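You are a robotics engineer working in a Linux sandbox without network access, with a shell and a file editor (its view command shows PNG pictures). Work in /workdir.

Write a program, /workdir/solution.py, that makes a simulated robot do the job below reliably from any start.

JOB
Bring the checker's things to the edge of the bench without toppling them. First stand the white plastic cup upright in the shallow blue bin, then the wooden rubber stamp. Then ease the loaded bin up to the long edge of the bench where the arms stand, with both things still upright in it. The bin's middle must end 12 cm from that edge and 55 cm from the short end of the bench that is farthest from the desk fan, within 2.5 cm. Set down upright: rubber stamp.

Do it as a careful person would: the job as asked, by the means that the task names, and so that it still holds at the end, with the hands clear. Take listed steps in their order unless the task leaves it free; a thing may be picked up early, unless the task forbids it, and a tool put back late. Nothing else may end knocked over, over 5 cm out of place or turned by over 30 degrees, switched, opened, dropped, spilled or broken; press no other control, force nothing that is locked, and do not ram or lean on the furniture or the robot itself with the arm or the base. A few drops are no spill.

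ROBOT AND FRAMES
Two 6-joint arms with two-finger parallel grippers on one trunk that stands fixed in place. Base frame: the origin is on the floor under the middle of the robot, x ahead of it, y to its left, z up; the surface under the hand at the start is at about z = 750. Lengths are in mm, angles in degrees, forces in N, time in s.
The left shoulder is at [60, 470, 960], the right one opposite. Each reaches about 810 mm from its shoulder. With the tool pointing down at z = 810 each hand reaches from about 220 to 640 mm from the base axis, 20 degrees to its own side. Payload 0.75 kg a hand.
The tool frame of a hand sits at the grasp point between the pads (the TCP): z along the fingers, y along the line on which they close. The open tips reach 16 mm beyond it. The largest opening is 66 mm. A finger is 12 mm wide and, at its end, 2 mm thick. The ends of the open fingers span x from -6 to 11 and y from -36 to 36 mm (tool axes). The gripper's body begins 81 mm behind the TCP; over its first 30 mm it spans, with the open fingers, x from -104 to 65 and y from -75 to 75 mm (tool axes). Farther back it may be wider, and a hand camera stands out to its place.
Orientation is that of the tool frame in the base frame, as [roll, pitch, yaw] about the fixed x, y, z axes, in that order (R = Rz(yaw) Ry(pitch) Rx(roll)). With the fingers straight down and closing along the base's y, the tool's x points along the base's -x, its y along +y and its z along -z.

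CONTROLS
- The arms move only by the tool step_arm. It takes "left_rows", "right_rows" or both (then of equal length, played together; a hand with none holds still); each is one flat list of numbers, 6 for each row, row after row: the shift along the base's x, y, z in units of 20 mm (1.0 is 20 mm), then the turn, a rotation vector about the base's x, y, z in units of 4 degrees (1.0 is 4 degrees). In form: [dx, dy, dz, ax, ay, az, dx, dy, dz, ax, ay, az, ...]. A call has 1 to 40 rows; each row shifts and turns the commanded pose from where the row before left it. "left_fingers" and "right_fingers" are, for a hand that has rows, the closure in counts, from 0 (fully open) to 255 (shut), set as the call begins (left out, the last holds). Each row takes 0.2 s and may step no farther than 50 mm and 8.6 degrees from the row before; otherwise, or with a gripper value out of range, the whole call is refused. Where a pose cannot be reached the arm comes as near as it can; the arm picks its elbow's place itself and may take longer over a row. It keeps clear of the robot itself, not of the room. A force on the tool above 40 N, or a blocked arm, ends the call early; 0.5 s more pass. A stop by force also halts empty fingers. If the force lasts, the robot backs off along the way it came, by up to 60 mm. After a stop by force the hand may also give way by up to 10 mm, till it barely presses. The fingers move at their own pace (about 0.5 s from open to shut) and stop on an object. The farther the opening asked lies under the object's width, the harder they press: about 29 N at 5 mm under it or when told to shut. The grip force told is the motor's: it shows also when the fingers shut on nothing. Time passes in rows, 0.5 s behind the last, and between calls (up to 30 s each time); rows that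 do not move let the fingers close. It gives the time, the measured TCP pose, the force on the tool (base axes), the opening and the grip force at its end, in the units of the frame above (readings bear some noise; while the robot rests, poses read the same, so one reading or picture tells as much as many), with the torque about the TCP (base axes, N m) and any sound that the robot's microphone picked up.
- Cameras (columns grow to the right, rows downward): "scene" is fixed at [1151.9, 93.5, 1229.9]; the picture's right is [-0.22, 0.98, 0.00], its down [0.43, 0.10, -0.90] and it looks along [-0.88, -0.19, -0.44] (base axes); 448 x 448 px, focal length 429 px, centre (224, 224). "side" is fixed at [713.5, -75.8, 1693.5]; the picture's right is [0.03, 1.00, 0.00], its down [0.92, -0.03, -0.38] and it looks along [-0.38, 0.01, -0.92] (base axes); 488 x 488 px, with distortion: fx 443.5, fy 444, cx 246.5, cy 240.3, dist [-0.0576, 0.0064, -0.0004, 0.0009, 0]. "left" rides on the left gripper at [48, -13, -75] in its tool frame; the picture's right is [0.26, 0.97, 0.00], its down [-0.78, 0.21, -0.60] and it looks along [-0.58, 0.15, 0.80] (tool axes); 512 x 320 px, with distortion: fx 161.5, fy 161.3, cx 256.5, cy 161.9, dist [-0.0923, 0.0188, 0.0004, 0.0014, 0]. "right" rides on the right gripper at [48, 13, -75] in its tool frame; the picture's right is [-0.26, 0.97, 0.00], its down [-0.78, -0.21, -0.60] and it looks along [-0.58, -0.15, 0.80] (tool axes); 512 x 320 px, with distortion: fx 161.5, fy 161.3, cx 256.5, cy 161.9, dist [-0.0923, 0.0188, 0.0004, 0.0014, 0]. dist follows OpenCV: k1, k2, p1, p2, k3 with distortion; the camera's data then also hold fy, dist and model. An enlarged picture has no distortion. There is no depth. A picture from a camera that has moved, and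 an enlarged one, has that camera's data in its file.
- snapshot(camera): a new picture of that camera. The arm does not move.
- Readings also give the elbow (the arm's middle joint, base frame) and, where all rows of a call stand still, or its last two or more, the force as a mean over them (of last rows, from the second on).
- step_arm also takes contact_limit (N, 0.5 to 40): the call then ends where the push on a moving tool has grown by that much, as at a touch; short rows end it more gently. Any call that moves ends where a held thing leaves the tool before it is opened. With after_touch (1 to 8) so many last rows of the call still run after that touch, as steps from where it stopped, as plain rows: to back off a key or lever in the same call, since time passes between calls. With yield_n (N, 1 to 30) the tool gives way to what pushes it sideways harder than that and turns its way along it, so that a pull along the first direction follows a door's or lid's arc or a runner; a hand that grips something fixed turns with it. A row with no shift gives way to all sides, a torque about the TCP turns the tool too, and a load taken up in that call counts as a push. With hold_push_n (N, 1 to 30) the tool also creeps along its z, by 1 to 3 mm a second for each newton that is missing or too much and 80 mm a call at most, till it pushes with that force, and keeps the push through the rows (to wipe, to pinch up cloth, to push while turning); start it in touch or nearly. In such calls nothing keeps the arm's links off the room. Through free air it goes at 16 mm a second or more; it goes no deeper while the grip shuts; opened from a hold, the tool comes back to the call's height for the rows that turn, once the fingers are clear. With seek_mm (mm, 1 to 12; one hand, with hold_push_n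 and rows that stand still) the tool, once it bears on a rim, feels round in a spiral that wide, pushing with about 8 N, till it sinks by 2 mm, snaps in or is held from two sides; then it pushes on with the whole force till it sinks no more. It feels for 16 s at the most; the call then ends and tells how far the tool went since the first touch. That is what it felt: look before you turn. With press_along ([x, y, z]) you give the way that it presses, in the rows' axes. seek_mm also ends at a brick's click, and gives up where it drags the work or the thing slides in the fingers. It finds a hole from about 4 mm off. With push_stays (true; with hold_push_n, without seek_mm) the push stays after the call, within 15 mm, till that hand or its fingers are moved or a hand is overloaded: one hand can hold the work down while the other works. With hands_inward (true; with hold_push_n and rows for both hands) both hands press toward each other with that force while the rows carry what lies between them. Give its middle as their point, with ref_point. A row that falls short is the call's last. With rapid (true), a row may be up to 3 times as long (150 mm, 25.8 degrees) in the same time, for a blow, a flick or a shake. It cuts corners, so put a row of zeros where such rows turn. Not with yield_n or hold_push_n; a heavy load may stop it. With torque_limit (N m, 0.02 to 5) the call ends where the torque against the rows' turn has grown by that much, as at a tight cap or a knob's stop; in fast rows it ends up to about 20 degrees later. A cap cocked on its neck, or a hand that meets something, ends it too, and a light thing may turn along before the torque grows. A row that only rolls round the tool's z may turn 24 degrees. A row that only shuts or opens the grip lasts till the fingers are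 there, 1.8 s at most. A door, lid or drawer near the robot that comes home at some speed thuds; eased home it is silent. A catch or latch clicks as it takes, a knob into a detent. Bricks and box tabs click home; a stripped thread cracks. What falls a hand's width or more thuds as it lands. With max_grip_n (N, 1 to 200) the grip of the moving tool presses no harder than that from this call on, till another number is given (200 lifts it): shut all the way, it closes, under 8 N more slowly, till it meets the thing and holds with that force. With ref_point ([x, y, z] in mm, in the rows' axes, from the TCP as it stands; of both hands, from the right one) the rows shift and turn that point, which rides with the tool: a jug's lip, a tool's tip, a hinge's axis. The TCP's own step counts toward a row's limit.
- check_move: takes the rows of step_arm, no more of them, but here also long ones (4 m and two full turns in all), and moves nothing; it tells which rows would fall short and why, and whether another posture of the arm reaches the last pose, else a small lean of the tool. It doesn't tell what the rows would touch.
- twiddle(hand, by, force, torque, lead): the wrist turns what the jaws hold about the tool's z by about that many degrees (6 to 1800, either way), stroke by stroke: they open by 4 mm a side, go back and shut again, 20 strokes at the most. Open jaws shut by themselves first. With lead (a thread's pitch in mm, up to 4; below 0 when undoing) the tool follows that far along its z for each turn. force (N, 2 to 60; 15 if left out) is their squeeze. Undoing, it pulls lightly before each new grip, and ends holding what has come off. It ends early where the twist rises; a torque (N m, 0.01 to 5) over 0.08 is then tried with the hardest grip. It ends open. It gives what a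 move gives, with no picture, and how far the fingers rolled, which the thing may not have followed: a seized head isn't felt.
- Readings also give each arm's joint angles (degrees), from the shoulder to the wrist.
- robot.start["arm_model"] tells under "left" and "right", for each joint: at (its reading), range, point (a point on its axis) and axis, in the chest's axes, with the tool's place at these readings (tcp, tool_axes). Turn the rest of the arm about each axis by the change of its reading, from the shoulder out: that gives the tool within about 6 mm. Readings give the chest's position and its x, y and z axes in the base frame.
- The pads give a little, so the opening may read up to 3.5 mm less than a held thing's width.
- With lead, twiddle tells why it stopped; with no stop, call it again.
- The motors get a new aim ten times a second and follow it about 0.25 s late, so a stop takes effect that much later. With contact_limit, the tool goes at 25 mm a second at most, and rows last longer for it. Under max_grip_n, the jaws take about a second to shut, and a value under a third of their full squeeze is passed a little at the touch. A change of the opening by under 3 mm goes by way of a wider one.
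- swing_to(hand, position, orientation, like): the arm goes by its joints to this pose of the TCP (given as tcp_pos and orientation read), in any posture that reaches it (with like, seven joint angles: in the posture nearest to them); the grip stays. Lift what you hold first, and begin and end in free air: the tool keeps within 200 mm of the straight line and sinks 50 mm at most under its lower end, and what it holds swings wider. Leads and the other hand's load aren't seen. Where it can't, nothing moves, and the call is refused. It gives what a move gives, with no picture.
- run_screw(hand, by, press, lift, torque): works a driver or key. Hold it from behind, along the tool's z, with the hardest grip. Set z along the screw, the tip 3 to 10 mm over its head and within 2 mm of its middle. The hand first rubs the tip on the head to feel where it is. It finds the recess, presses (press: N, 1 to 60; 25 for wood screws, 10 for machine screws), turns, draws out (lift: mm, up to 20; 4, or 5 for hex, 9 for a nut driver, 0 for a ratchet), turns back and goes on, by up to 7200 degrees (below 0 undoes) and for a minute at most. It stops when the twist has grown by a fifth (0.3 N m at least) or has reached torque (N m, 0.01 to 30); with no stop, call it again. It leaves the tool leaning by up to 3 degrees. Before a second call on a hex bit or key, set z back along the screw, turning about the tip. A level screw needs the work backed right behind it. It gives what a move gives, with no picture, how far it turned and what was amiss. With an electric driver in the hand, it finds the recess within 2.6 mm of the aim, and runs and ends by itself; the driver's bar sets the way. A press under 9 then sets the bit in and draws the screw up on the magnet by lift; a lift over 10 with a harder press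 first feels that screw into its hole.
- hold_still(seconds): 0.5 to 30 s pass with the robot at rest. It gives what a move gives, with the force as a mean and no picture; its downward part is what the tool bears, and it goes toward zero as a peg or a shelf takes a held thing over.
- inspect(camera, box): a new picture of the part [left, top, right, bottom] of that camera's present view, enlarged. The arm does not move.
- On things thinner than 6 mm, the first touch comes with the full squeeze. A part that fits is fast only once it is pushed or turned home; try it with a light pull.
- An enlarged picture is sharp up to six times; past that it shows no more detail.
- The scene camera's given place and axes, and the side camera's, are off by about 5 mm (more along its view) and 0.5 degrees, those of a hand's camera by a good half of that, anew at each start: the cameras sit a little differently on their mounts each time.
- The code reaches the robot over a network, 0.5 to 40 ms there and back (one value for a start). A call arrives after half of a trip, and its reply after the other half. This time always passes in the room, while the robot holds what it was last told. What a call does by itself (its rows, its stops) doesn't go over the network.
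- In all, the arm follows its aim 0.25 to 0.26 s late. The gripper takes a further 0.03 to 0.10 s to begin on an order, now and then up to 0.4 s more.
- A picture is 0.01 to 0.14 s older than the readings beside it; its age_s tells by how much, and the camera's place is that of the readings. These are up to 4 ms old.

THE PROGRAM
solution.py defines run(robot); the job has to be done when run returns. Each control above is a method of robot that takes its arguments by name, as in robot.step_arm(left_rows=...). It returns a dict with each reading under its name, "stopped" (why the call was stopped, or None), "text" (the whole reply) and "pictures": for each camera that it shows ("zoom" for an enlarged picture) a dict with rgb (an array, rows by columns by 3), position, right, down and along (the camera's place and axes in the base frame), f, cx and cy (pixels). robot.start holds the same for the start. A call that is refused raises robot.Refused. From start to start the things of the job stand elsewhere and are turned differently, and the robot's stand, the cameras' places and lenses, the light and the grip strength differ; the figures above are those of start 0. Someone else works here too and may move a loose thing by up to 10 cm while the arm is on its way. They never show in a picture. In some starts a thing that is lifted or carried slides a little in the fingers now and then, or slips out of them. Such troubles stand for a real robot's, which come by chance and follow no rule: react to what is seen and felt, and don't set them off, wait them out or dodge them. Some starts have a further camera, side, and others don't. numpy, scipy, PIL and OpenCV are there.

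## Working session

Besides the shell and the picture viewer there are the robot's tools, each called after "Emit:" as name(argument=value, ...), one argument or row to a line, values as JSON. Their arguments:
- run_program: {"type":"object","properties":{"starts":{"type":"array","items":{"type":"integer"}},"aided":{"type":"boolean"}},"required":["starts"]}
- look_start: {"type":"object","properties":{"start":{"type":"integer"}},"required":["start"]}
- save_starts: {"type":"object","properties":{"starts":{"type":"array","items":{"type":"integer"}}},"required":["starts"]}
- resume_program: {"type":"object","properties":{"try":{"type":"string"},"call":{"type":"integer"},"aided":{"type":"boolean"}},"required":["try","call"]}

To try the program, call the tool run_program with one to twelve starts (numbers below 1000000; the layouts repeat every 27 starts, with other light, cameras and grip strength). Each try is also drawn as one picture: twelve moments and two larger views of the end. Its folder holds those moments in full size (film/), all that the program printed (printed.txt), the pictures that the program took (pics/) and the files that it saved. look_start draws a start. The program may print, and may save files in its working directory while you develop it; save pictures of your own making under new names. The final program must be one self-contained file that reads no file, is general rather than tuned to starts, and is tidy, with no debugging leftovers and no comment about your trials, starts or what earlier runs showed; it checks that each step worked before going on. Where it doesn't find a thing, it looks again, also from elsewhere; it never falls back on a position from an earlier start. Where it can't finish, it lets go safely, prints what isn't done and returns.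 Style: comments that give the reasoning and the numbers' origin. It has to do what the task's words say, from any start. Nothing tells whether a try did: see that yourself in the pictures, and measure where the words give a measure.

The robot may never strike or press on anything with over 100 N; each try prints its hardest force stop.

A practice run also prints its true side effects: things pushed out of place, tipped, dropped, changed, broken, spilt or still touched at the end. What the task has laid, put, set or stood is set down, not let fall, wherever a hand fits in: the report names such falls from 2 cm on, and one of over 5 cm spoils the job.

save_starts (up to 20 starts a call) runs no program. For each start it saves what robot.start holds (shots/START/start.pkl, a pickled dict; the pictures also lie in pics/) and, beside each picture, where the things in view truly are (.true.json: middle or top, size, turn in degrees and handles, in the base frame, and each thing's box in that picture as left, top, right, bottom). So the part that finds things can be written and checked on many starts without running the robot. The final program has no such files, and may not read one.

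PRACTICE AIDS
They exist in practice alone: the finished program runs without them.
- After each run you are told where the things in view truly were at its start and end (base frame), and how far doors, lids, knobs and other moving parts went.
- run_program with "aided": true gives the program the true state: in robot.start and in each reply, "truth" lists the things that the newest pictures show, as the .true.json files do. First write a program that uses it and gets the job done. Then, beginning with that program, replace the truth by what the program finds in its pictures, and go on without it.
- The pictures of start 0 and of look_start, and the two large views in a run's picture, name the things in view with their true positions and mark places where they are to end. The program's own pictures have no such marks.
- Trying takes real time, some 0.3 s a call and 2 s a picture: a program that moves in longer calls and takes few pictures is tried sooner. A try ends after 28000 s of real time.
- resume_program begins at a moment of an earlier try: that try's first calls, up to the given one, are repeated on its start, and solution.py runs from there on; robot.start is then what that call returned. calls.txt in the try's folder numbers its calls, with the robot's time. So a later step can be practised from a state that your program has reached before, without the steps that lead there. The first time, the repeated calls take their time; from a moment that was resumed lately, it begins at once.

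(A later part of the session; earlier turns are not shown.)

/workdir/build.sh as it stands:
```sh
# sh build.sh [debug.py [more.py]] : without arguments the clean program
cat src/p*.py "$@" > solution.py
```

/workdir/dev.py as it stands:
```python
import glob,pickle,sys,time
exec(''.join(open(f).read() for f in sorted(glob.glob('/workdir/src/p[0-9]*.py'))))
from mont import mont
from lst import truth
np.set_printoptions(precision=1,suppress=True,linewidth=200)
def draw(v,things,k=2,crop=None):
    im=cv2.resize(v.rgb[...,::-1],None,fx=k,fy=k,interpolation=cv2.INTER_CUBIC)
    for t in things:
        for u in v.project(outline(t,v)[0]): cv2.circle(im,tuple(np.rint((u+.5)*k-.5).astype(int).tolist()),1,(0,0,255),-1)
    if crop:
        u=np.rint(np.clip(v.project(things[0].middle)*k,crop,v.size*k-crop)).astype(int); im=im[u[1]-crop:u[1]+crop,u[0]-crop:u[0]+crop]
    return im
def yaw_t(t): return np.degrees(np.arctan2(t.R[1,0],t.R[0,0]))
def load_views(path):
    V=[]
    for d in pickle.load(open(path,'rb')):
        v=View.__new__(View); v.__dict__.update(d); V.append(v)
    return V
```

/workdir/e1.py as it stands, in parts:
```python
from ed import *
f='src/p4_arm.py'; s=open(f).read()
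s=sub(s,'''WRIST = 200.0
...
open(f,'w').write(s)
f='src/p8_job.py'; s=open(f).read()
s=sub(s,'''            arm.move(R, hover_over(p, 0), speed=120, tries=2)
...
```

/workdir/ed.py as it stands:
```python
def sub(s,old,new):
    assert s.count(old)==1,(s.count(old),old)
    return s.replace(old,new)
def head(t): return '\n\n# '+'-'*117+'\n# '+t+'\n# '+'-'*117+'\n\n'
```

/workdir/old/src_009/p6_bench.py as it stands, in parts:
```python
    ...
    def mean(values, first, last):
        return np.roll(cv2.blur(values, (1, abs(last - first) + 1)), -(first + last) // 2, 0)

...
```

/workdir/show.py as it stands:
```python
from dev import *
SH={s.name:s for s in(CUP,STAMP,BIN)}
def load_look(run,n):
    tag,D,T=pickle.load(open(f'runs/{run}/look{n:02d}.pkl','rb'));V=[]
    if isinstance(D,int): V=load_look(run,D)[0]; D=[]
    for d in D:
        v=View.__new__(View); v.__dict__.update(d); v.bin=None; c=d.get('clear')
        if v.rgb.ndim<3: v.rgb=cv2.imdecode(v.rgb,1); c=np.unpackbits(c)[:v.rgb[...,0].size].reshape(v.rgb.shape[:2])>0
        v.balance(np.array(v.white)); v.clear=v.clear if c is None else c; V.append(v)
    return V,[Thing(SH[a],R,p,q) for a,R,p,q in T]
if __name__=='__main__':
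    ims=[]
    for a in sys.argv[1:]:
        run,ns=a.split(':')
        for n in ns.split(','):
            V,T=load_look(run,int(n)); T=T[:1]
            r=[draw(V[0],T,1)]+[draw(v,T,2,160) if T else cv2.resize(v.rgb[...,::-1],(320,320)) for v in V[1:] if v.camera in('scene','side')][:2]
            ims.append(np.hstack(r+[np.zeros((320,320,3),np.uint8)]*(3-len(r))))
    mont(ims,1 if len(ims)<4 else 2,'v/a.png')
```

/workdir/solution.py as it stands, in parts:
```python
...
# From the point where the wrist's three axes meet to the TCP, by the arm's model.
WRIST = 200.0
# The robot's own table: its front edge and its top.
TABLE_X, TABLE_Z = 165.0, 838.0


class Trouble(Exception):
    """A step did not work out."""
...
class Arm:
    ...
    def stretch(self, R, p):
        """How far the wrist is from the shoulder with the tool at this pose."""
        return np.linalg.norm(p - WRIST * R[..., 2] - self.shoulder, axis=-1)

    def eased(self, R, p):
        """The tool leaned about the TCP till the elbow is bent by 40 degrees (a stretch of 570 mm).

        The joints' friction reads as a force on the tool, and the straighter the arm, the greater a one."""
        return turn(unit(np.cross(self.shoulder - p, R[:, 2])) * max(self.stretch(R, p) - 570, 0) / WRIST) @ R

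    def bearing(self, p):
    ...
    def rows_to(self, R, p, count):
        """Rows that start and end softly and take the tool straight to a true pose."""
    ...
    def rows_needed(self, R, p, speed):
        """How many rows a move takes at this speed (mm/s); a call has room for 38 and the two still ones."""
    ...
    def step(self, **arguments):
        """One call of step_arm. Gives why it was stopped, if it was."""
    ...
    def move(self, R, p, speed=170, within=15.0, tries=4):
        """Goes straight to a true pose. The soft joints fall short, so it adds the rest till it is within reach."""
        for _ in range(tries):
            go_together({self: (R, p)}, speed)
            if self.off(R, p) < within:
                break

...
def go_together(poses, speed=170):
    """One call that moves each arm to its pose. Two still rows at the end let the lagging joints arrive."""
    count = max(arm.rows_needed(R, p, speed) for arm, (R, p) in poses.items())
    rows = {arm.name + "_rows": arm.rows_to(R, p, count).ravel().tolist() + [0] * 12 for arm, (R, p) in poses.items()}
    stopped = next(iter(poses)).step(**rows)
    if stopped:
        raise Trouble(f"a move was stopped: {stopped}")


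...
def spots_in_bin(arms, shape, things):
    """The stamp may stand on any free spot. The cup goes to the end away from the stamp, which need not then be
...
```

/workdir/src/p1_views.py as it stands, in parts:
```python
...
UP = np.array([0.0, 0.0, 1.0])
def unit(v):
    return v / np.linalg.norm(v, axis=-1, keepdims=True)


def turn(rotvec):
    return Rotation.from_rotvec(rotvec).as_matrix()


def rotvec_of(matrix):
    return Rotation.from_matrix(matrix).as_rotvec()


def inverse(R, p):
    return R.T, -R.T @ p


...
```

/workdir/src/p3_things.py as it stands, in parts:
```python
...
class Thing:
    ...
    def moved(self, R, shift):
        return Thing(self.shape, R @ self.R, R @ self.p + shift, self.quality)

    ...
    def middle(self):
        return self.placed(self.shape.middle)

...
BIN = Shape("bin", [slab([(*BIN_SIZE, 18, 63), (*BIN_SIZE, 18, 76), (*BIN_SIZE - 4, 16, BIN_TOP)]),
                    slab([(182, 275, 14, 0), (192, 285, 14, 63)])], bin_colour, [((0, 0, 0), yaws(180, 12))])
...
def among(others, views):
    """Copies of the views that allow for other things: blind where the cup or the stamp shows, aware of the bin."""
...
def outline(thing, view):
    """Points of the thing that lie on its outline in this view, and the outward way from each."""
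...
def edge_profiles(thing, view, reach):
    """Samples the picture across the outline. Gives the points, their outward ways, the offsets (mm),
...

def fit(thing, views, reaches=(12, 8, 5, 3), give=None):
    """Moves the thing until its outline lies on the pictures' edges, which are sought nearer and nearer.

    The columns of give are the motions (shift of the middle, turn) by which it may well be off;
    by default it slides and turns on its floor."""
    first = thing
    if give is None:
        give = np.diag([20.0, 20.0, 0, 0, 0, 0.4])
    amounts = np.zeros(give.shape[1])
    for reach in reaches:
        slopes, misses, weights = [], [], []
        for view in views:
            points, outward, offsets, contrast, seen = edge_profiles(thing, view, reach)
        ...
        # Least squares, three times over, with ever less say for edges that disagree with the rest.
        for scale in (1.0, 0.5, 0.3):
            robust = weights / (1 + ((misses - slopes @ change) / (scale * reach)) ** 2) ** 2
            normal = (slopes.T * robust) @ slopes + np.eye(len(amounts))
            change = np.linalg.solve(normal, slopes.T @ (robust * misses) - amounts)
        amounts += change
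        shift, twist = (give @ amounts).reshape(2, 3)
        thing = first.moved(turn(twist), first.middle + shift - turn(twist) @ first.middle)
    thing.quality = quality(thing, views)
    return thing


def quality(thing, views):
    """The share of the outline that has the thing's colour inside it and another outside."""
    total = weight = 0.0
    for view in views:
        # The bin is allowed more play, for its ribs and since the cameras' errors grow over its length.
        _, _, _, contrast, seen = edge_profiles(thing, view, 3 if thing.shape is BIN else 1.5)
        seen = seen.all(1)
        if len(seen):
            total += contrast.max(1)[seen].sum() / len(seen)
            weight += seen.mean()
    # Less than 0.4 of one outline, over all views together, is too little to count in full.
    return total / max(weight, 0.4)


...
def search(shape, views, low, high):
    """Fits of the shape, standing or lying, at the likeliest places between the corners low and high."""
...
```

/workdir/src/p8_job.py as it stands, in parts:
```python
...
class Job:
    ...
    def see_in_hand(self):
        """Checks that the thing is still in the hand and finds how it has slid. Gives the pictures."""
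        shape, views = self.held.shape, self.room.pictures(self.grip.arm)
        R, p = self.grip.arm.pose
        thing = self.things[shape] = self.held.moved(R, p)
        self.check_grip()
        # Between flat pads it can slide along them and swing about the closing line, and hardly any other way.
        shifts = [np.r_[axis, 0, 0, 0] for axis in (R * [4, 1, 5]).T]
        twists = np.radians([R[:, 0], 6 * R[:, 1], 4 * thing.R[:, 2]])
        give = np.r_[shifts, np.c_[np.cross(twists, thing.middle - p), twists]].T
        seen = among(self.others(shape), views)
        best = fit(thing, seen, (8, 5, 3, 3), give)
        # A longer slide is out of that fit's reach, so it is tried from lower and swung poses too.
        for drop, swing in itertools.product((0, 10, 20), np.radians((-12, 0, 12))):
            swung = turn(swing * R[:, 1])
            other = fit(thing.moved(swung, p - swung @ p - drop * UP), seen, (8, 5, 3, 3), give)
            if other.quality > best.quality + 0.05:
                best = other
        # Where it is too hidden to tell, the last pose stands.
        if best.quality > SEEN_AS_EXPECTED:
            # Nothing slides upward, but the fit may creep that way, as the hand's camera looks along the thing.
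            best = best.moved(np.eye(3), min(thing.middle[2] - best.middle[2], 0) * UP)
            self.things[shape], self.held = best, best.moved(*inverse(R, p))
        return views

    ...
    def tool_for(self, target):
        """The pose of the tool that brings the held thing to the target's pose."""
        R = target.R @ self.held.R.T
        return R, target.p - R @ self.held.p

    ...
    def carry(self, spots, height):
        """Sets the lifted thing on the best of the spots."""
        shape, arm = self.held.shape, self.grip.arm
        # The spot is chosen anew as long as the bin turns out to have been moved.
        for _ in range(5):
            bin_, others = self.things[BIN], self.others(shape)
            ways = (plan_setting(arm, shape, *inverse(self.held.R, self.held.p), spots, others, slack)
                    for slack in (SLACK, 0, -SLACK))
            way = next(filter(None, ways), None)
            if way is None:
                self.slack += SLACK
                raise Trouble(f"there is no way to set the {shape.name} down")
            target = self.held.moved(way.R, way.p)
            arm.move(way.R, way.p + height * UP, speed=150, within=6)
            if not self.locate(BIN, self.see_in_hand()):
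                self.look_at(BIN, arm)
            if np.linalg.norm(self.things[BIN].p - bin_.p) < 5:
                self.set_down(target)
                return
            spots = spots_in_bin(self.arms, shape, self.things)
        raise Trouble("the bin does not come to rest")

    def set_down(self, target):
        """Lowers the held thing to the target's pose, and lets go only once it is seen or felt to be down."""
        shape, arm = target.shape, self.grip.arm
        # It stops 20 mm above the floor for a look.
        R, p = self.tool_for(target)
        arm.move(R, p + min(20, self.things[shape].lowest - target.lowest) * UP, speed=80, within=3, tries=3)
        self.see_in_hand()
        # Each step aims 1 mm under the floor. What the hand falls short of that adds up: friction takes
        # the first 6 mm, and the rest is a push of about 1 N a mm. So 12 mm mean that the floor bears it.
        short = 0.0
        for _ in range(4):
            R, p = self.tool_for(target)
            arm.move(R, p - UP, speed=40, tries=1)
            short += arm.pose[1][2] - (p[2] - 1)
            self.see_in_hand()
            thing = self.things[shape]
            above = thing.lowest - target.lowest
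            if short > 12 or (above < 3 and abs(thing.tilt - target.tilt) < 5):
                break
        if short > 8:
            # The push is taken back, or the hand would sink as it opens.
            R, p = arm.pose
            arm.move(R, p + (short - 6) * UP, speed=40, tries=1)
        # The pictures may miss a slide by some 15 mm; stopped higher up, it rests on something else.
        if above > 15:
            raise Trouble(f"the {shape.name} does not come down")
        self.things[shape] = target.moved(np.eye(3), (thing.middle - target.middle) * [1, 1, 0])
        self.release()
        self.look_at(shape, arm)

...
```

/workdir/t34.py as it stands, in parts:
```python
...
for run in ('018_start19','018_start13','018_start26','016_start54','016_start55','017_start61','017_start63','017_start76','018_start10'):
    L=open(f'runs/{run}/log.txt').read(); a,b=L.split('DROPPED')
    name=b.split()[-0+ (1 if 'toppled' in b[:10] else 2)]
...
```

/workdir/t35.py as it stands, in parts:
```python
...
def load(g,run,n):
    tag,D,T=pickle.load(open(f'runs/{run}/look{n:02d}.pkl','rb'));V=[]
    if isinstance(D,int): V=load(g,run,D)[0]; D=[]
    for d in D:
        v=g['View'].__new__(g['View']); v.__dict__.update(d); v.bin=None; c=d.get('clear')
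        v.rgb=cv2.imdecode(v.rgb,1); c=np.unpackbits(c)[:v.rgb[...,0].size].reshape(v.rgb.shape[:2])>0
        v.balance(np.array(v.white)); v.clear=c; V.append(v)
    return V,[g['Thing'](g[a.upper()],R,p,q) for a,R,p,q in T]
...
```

View /workdir/v/a.png

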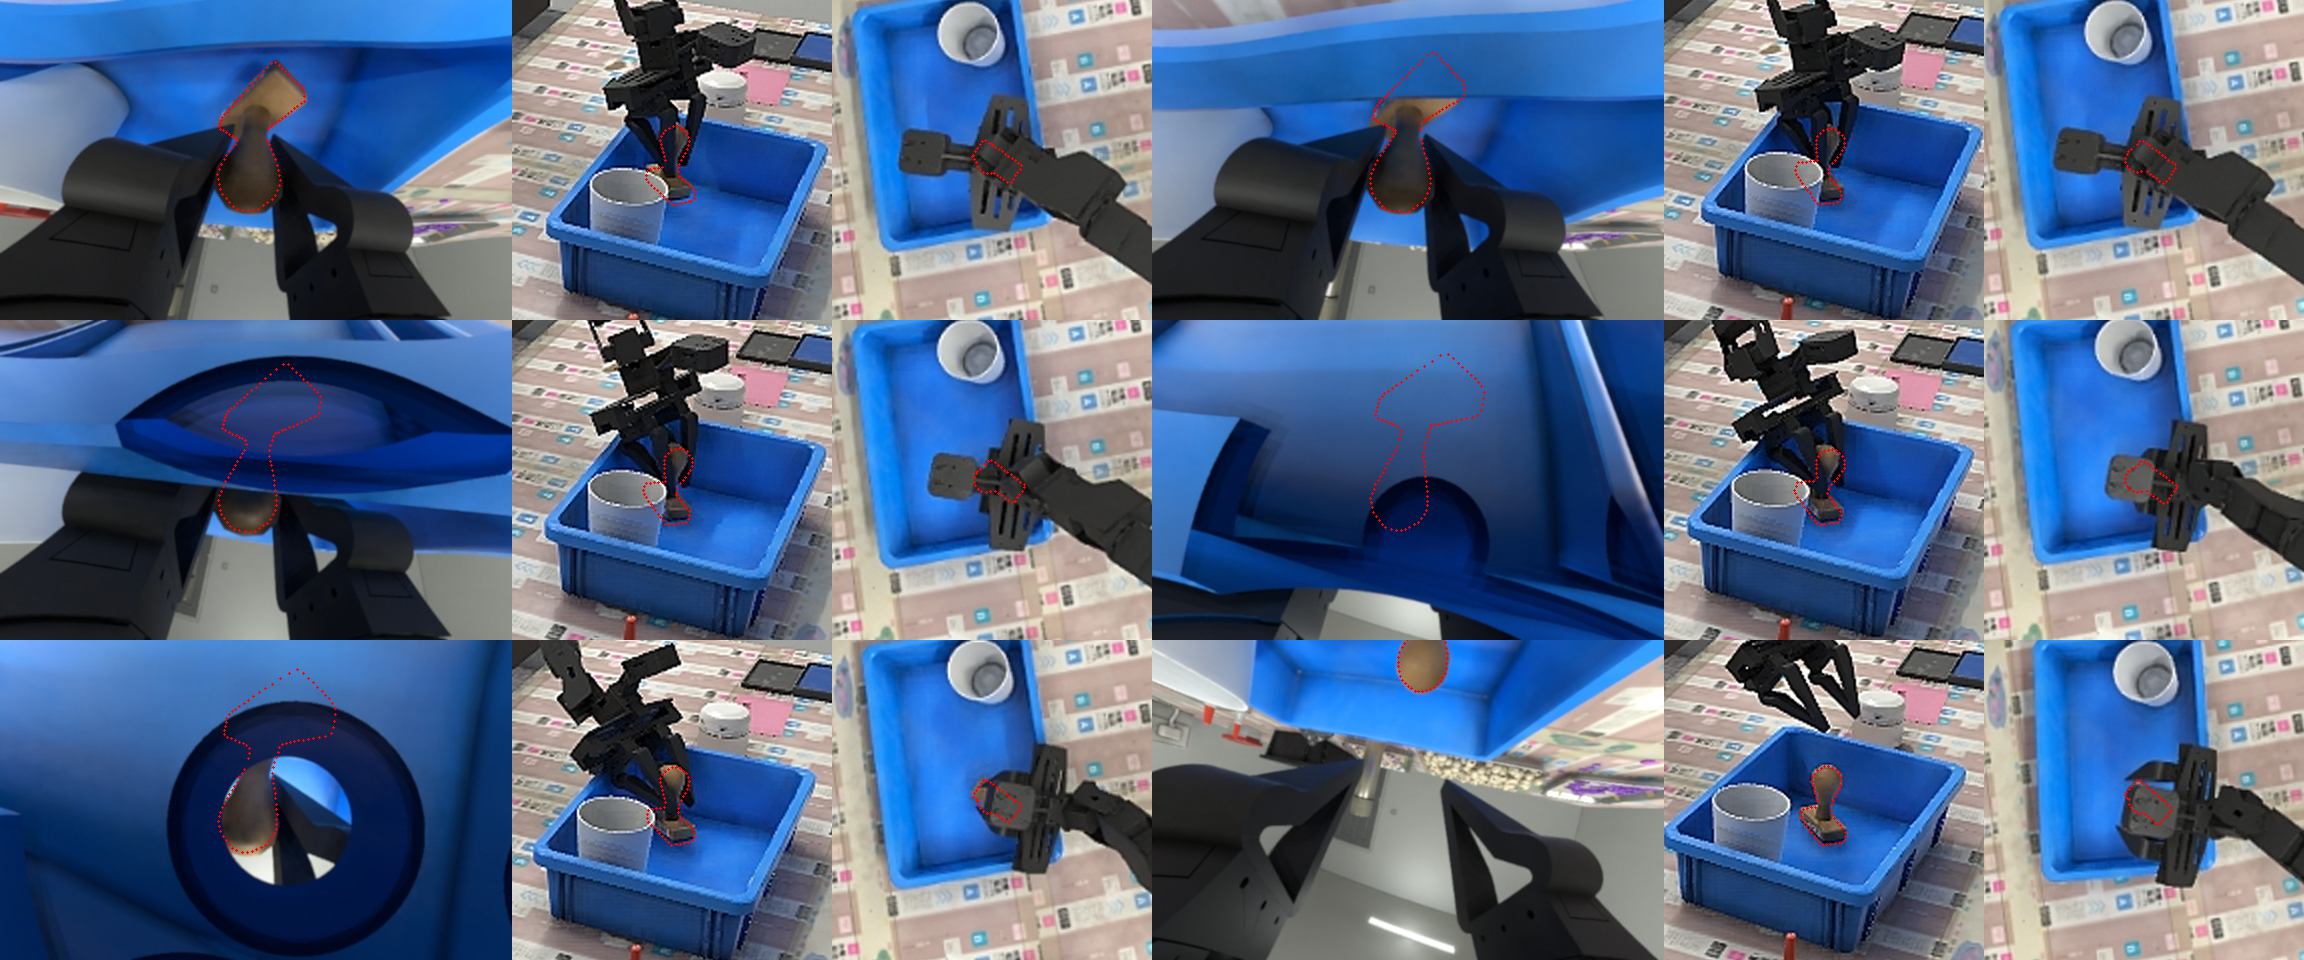

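```bash
cd /workdir && cat > t42.py <<'EOF'
from show import *
def tool_of(v):
    side=1 if v.camera=='left' else -1
    right, along = unit(np.array([0.256 * side, 0.967, 0])), np.array([-0.577, 0.153 * side, 0.803])
    along = unit(along - right * (along @ right)); M=np.array([right, np.cross(along, right), along]).T
    R=v.R@M.T; return R, v.C-R@np.array([48.3,-12.8*side,-75.1])
def case(run,n,prev):
    V0,T0=load_look(run,prev); V,T=load_look(run,n)
    held=T0[0].moved(*inverse(*tool_of(V0[0]))); R,p=tool_of(V[0])
    return V,T,held.moved(R,p),R,p
def gives(thing,R,p):
    shifts = [np.r_[axis, 0, 0, 0] for axis in (R * [4, 1, 5]).T]
    twists = np.radians([R[:, 0], 6 * R[:, 1], 4 * thing.R[:, 2]])
    return np.r_[shifts, np.c_[np.cross(twists, thing.middle - p), twists]].T
def parts(t,views):
    o=[]
    for v in views:
        _,_,_,c,s=edge_profiles(t,v,1.5); s=s.all(1); o.append('%s %.2f/%.2f'%(v.camera[:2],c.max(1)[s].sum()/len(s),s.mean()))
    return o
if __name__=='__main__':
    V,T,thing,R,p=case(sys.argv[1],int(sys.argv[2]),int(sys.argv[3]))
    seen=among(T[1:],V); give=gives(thing,R,p)
    print('prior',thing.p,thing.tilt,quality(thing,seen),parts(thing,seen),'cam',V[0].C,T[1].p)
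    for drop, swing in itertools.product((0, 10, 20), np.radians((0,-12, 12))):
        swung = turn(swing * R[:, 1])
        o = fit(thing.moved(swung, p - swung @ p - drop * UP), seen, (8, 5, 3, 3), give)
        print(drop,round(np.degrees(swing)),o.p,round(o.tilt,1),round(o.quality,2),parts(o,seen))
EOF
python3 t42.py 024_start122 22 21
```

```text
prior [514.5  96.4 752.6] 1.3094684289753011 0.4864718 ['le 0.11/0.13', 'sc 0.08/0.26', 'si 0.00/0.00'] cam [445.8 109.7 850.5] [555.2  32.  750. ]
0 0 [513.4  96.6 753.9] 1.6 0.53 ['le 0.11/0.11', 'sc 0.11/0.26', 'si 0.00/0.00']
0 -12 [522.7  93.6 756. ] 11.4 0.38 ['le 0.12/0.19', 'sc 0.07/0.30', 'si 0.00/0.00']
0 12 [505.5  99.5 754.8] 12.1 0.68 ['le 0.12/0.13', 'sc 0.15/0.25', 'si 0.00/0.00']
10 0 [514.9  96.3 742.7] 1.4 0.19 ['le 0.00/0.00', 'sc 0.07/0.36', 'si 0.00/0.00']
10 -12 [523.3  93.4 743.7] 12.5 0.17 ['le 0.00/0.01', 'sc 0.07/0.34', 'si 0.00/0.00']
10 12 [506.9  99.  753.8] 11.7 0.57 ['le 0.11/0.12', 'sc 0.12/0.26', 'si 0.00/0.00']
20 0 [514.6  96.4 732.6] 1.3 0.02 ['le 0.00/0.04', 'sc 0.01/0.34', 'si 0.00/0.00']
20 -12 [523.1  93.5 733.2] 12.3 0.08 ['le 0.00/0.04', 'sc 0.03/0.38', 'si 0.00/0.00']
20 12 [506.   99.3 733.9] 11.8 -0.0 ['le 0.00/0.02', 'sc -0.00/0.31', 'si 0.00/0.00']
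```

```bash
cd /workdir && cat > t43.py <<'EOF'
from t42 import *
import re,os
def ev(t,views):
    tot=w=0
    for v in views:
        _,_,_,c,s=edge_profiles(t,v,1.5); s=s.all(1)
        if len(s): tot+=c.max(1)[s].sum()/len(s); w+=s.mean()
    return tot,w
runs=sorted(os.path.basename(d) for p in ('016','017','019','024') for d in glob.glob(f'runs/{p}_*'))[int(sys.argv[1])::2]
out=[]
for run in runs:
    prev=None
    for l in open(f'runs/{run}/log.txt'):
        if ' take ' in l: prev=None
        m=re.search(r'look (\d+) hand (\w+)',l)
        if not m: continue
        n=int(m.group(1))
        if prev:
            V,T,thing,R,p=case(run,n,prev); seen=among(T[1:],V); give=gives(thing,R,p); alts=[]
            for drop, swing in itertools.product((0, 10, 20), np.radians((0,-12, 12))):
                swung = turn(swing * R[:, 1])
                o = fit(thing.moved(swung, p - swung @ p - drop * UP), seen, (8, 5, 3, 3), give)
                alts.append((o.quality,*ev(o,seen),o.middle[2]-thing.middle[2],np.degrees(rotvec_of(o.R@thing.R.T)@R[:,1])))
            out.append((run,n,m.group(2),len(V),thing.lowest,np.array(alts)))
        prev=n
    pickle.dump(out,open(f'v/hand{sys.argv[1]}.pkl','wb'))
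EOF
export OMP_NUM_THREADS=1 OPENBLAS_NUM_THREADS=1; (timeout 570 python3 t43.py 0 & timeout 570 python3 t43.py 1; wait) 2>&1 | tail -5; cat > t44.py <<'EOF'
import pickle,numpy as np
np.set_printoptions(precision=2,suppress=True,linewidth=200)
O=sorted(sum((pickle.load(open(f'v/hand{k}.pkl','rb')) for k in(0,1)),[]),key=lambda o:o[:2])
print(len(O))
for run,n,sh,nv,low,A in O:
    b=0
    for k in range(1,9):
        if A[k,0]>A[b,0]+0.05: b=k
    if (b and (abs(A[b,3]-A[0,3])>3 or abs(A[b,4]-A[0,4])>3)) or abs(A[0,3])>4 or abs(A[0,4])>5: print(run,n,sh,nv,round(low),A[0],A[b] if b else '')
for sh in('cup','stamp'):
    for lo,hi in((0,765),(765,800),(800,2000)):
        W=np.array([o[5][0,:3] for o in O if o[2]==sh and lo<o[4]<=hi]); print(sh,lo,len(W),np.percentile(W,[0,10,50],axis=0).T.tolist().__repr__()[:0],*[np.percentile(W[:,k],[0,10,50]) for k in range(3)])
EOF
python3 t44.py
```

```text
319
016_start54 9 cup 3 874 [ 0.9   1.19  1.33  0.28 -7.35] 
016_start57 39 stamp 3 773 [ 0.66  0.39  0.59 -1.89 -1.6 ] [ 0.75  0.47  0.63 -0.59 -9.48]
017_start61 35 stamp 3 775 [0.62 0.25 0.33 2.43 1.04] [0.72 0.29 0.37 2.44 9.97]
017_start61 36 stamp 3 751 [ 0.  0.  0.  0. -0.] [ 0.07  0.03  0.03  3.85 11.87]
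017_start63 8 cup 3 870 [ 0.81  1.12  1.37 -0.79 -5.76] 
019_start100 32 stamp 3 754 [0.78 0.49 0.62 4.19 1.4 ] 
019_start101 18 stamp 3 868 [ 0.77  0.94  1.22  0.57 -0.19] [ 0.83  0.98  1.19  2.47 -3.78]
019_start106 21 stamp 3 774 [0.66 0.68 1.03 0.29 2.26] [ 0.77  0.75  0.97  1.52 -2.11]
019_start109 28 stamp 3 869 [ 0.71  0.88  1.24  0.88 -0.49] [ 0.76  0.93  1.22  2.57 -4.6 ]
024_start112 9 cup 3 873 [ 0.84  1.15  1.37 -0.45 -5.29] 
024_start114 13 cup 3 774 [ 0.79  1.    1.28  4.27 -0.09] 
024_start114 14 cup 3 753 [ 0.76  0.95  1.25  4.65 -0.75] 
024_start117 9 cup 3 877 [ 0.9   1.5   1.66  0.48 -9.85] 
024_start117 25 stamp 3 869 [ 0.72  0.93  1.3   0.71 -5.12] 
024_start118 18 stamp 3 869 [0.69 1.18 1.71 0.12 0.06] [ 0.75  1.2   1.6   1.61 -6.61]
024_start121 22 stamp 3 752 [0.21 0.09 0.09 4.66 0.69] [ 0.37  0.15  0.27  4.82 11.76]
024_start122 22 stamp 3 752 [0.53 0.21 0.38 1.32 1.19] [ 0.68  0.27  0.37  1.35 12.26]
024_start122 23 stamp 3 752 [0.43 0.19 0.44 0.07 0.48] [ 0.55  0.26  0.47  0.3  11.28]
024_start122 24 stamp 3 752 [ 0.29  0.12  0.34 -0.07 -0.12] [ 0.6   0.24  0.39  2.33 12.88]
024_start129 11 cup 3 774 [ 0.88  1.03  1.17  4.15 -1.19] 
024_start129 21 stamp 3 770 [0.7  0.73 1.05 0.45 0.79] [ 0.76  0.75  0.99  2.87 -5.49]
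cup 0 35  [0.7  0.76 0.9 ] [0.53 0.74 0.93] [0.64 0.85 1.01]
cup 765 32  [0.78 0.85 0.93] [0.8  0.89 1.03] [0.94 1.01 1.12]
cup 800 68  [0.7  0.77 0.83] [0.52 0.82 1.19] [0.63 1.07 1.42]
stamp 0 51  [0.   0.24 0.75] [0.   0.09 0.49] [0.   0.11 0.56]
stamp 765 45  [0.44 0.62 0.74] [0.25 0.42 0.68] [0.33 0.58 0.94]
stamp 800 88  [0.34 0.55 0.7 ] [0.46 0.61 0.79] [0.61 0.87 1.19]
```

```bash
cd /workdir && cat > e2.py <<'EOF'
from ed import *
f='src/p3_things.py'; s=open(f).read()
s=sub(s,'def fit(thing, views, reaches=(12, 8, 5, 3), give=None):','def fit(thing, views, reaches=(12, 8, 5, 3), give=None, enough=0.4):')
s=sub(s,'''    by default it slides and turns on its floor."""''','''    by default it slides and turns on its floor. For enough, see quality."""''')
s=sub(s,'thing.quality = quality(thing, views)','thing.quality = quality(thing, views, enough)')
s=sub(s,'''def quality(thing, views):
    """The share of the outline that has the thing's colour inside it and another outside."""
''','''def quality(thing, views, enough):
    """The share of the outline that has the thing's colour inside it and another outside.

    It counts in full only if the views together show enough of one whole outline."""
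''')
s=sub(s,'''    # Less than 0.4 of one outline, over all views together, is too little to count in full.
    return total / max(weight, 0.4)
''','''    return total / max(weight, enough)
''')
open(f,'w').write(s)

f='src/p4_arm.py'; s=open(f).read()
s=sub(s,'''WRIST = 200.0
''','''WRIST = 200.0
# The joints' friction reads as a force on the tool, the more so the straighter the arm. With the wrist farther
# than this from the shoulder, the elbow is bent by under 45 degrees and that force can reach the robot's stop of 40 N.
EASY_STRETCH = 560.0
''')
s=sub(s,'''        """The tool leaned about the TCP till the elbow is bent by 40 degrees (a stretch of 570 mm).

        The joints' friction reads as a force on the tool, and the straighter the arm, the greater a one."""
        return turn(unit(np.cross(self.shoulder - p, R[:, 2])) * max(self.stretch(R, p) - 570, 0) / WRIST) @ R
''','''        """The tool's orientation, leaned about the TCP as far as it takes for an easy stretch."""
        excess = max(self.stretch(R, p) - EASY_STRETCH, 0)
        return turn(unit(np.cross(self.shoulder - p, R[:, 2])) * excess / WRIST) @ R
''')
s=sub(s,'''    count = max(arm.rows_needed(R, p, speed) for arm, (R, p) in poses.items())
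    rows = {arm.name + "_rows": arm.rows_to(R, p, count).ravel().tolist() + [0] * 12 for arm, (R, p) in poses.items()}
    stopped = next(iter(poses)).step(**rows)
    if stopped:
        raise Trouble(f"a move was stopped: {stopped}")
''','''    # On a nearly straight arm a stop by force may be friction alone, so there it is believed only the second time.
    straight = any(max(arm.stretch(*arm.pose), arm.stretch(*pose)) > EASY_STRETCH for arm, pose in poses.items())
    for _ in range(2 if straight else 1):
        count = max(arm.rows_needed(*pose, speed) for arm, pose in poses.items())
        stopped = next(iter(poses)).step(**{arm.name + "_rows": arm.rows_to(*pose, count).ravel().tolist() + [0] * 12
                                            for arm, pose in poses.items()})
        if not stopped:
            return
        if "force" not in stopped:
            break
    raise Trouble(f"a move was stopped: {stopped}")
''')
open(f,'w').write(s)

f='src/p8_job.py'; s=open(f).read()
s=sub(s,'''        best = fit(thing, seen, (8, 5, 3, 3), give)
        # A longer slide is out of that fit's reach, so it is tried from lower and swung poses too.
        for drop, swing in itertools.product((0, 10, 20), np.radians((-12, 0, 12))):
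            swung = turn(swing * R[:, 1])
            other = fit(thing.moved(swung, p - swung @ p - drop * UP), seen, (8, 5, 3, 3), give)
            if other.quality > best.quality + 0.05:
                best = other
''','''        # A long slide is out of one fit's reach, so lower and swung poses are tried too, but must fit clearly better.
        best = None
        for drop, swing in itertools.product((0, 10, 20), np.radians((0, -12, 12))):
            swung = turn(swing * R[:, 1])
            # Hanging free, it has twice the freedom of a standing thing, so twice as much of it has to show.
            other = fit(thing.moved(swung, p - swung @ p - drop * UP), seen, (8, 5, 3, 3), give, enough=0.8)
            if best is None or other.quality > best.quality + 0.05:
                best = other
''')
s=sub(s,'''        # The spot is chosen anew as long as the bin turns out to have been moved.
''','''        # The way is planned anew as long as the bin turns out to have been moved, or the thing to have swung.
''')
s=sub(s,'''            if np.linalg.norm(self.things[BIN].p - bin_.p) < 5:
                self.set_down(target)
                return
            spots = spots_in_bin(self.arms, shape, self.things)
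        raise Trouble("the bin does not come to rest")
''','''            # Leaning the hand by 4 degrees to make up for a swing takes the 5 mm of room that were planned round it.
            lean = np.degrees(np.arccos(min(self.tool_for(target)[0][:, 2] @ way.R[:, 2], 1)))
            if np.linalg.norm(self.things[BIN].p - bin_.p) > 5:
                spots = spots_in_bin(self.arms, shape, self.things)
            elif lean < 4:
                self.set_down(target)
                return
        raise Trouble(f"the bin or the {shape.name} does not keep still")
''')
s=sub(s,'''        # Each step aims 1 mm under the floor. What the hand falls short of that adds up: friction takes
        # the first 6 mm, and the rest is a push of about 1 N a mm. So 12 mm mean that the floor bears it.
        short = 0.0
        for _ in range(4):
            R, p = self.tool_for(target)
            arm.move(R, p - UP, speed=40, tries=1)
            short += arm.pose[1][2] - (p[2] - 1)
            self.see_in_hand()
            thing = self.things[shape]
            above = thing.lowest - target.lowest
            if short > 12 or (above < 3 and abs(thing.tilt - target.tilt) < 5):
                break
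''','''        # From here the hand only sinks, since it has no room to lean; a thing that leans a little rights itself.
        # Each step aims 1 mm under the floor. What the hand falls short of that adds up: friction takes
        # the first 6 mm, and the rest is a push of about 1 N a mm. So 12 mm mean that the floor bears it.
        short = 0.0
        for _ in range(4):
            aim = p + (target.lowest - 1 - self.held.moved(R, p).lowest) * UP
            arm.move(R, aim, speed=40, tries=1)
            short += arm.pose[1][2] - aim[2]
            self.see_in_hand()
            thing = self.things[shape]
            above = thing.lowest - target.lowest
            if short > 12 or above < 3:
                break
''')
open(f,'w').write(s)
EOF
python3 e2.py && sh build.sh && awk 'length>120' solution.py; grep -n "quality(" solution.py; sed -i 's/quality(thing,seen)/quality(thing,seen,.8)/' t42.py; sh build.sh debug.py
```

```text
555:    thing.quality = quality(thing, views, enough)
559:def quality(thing, views, enough):
```

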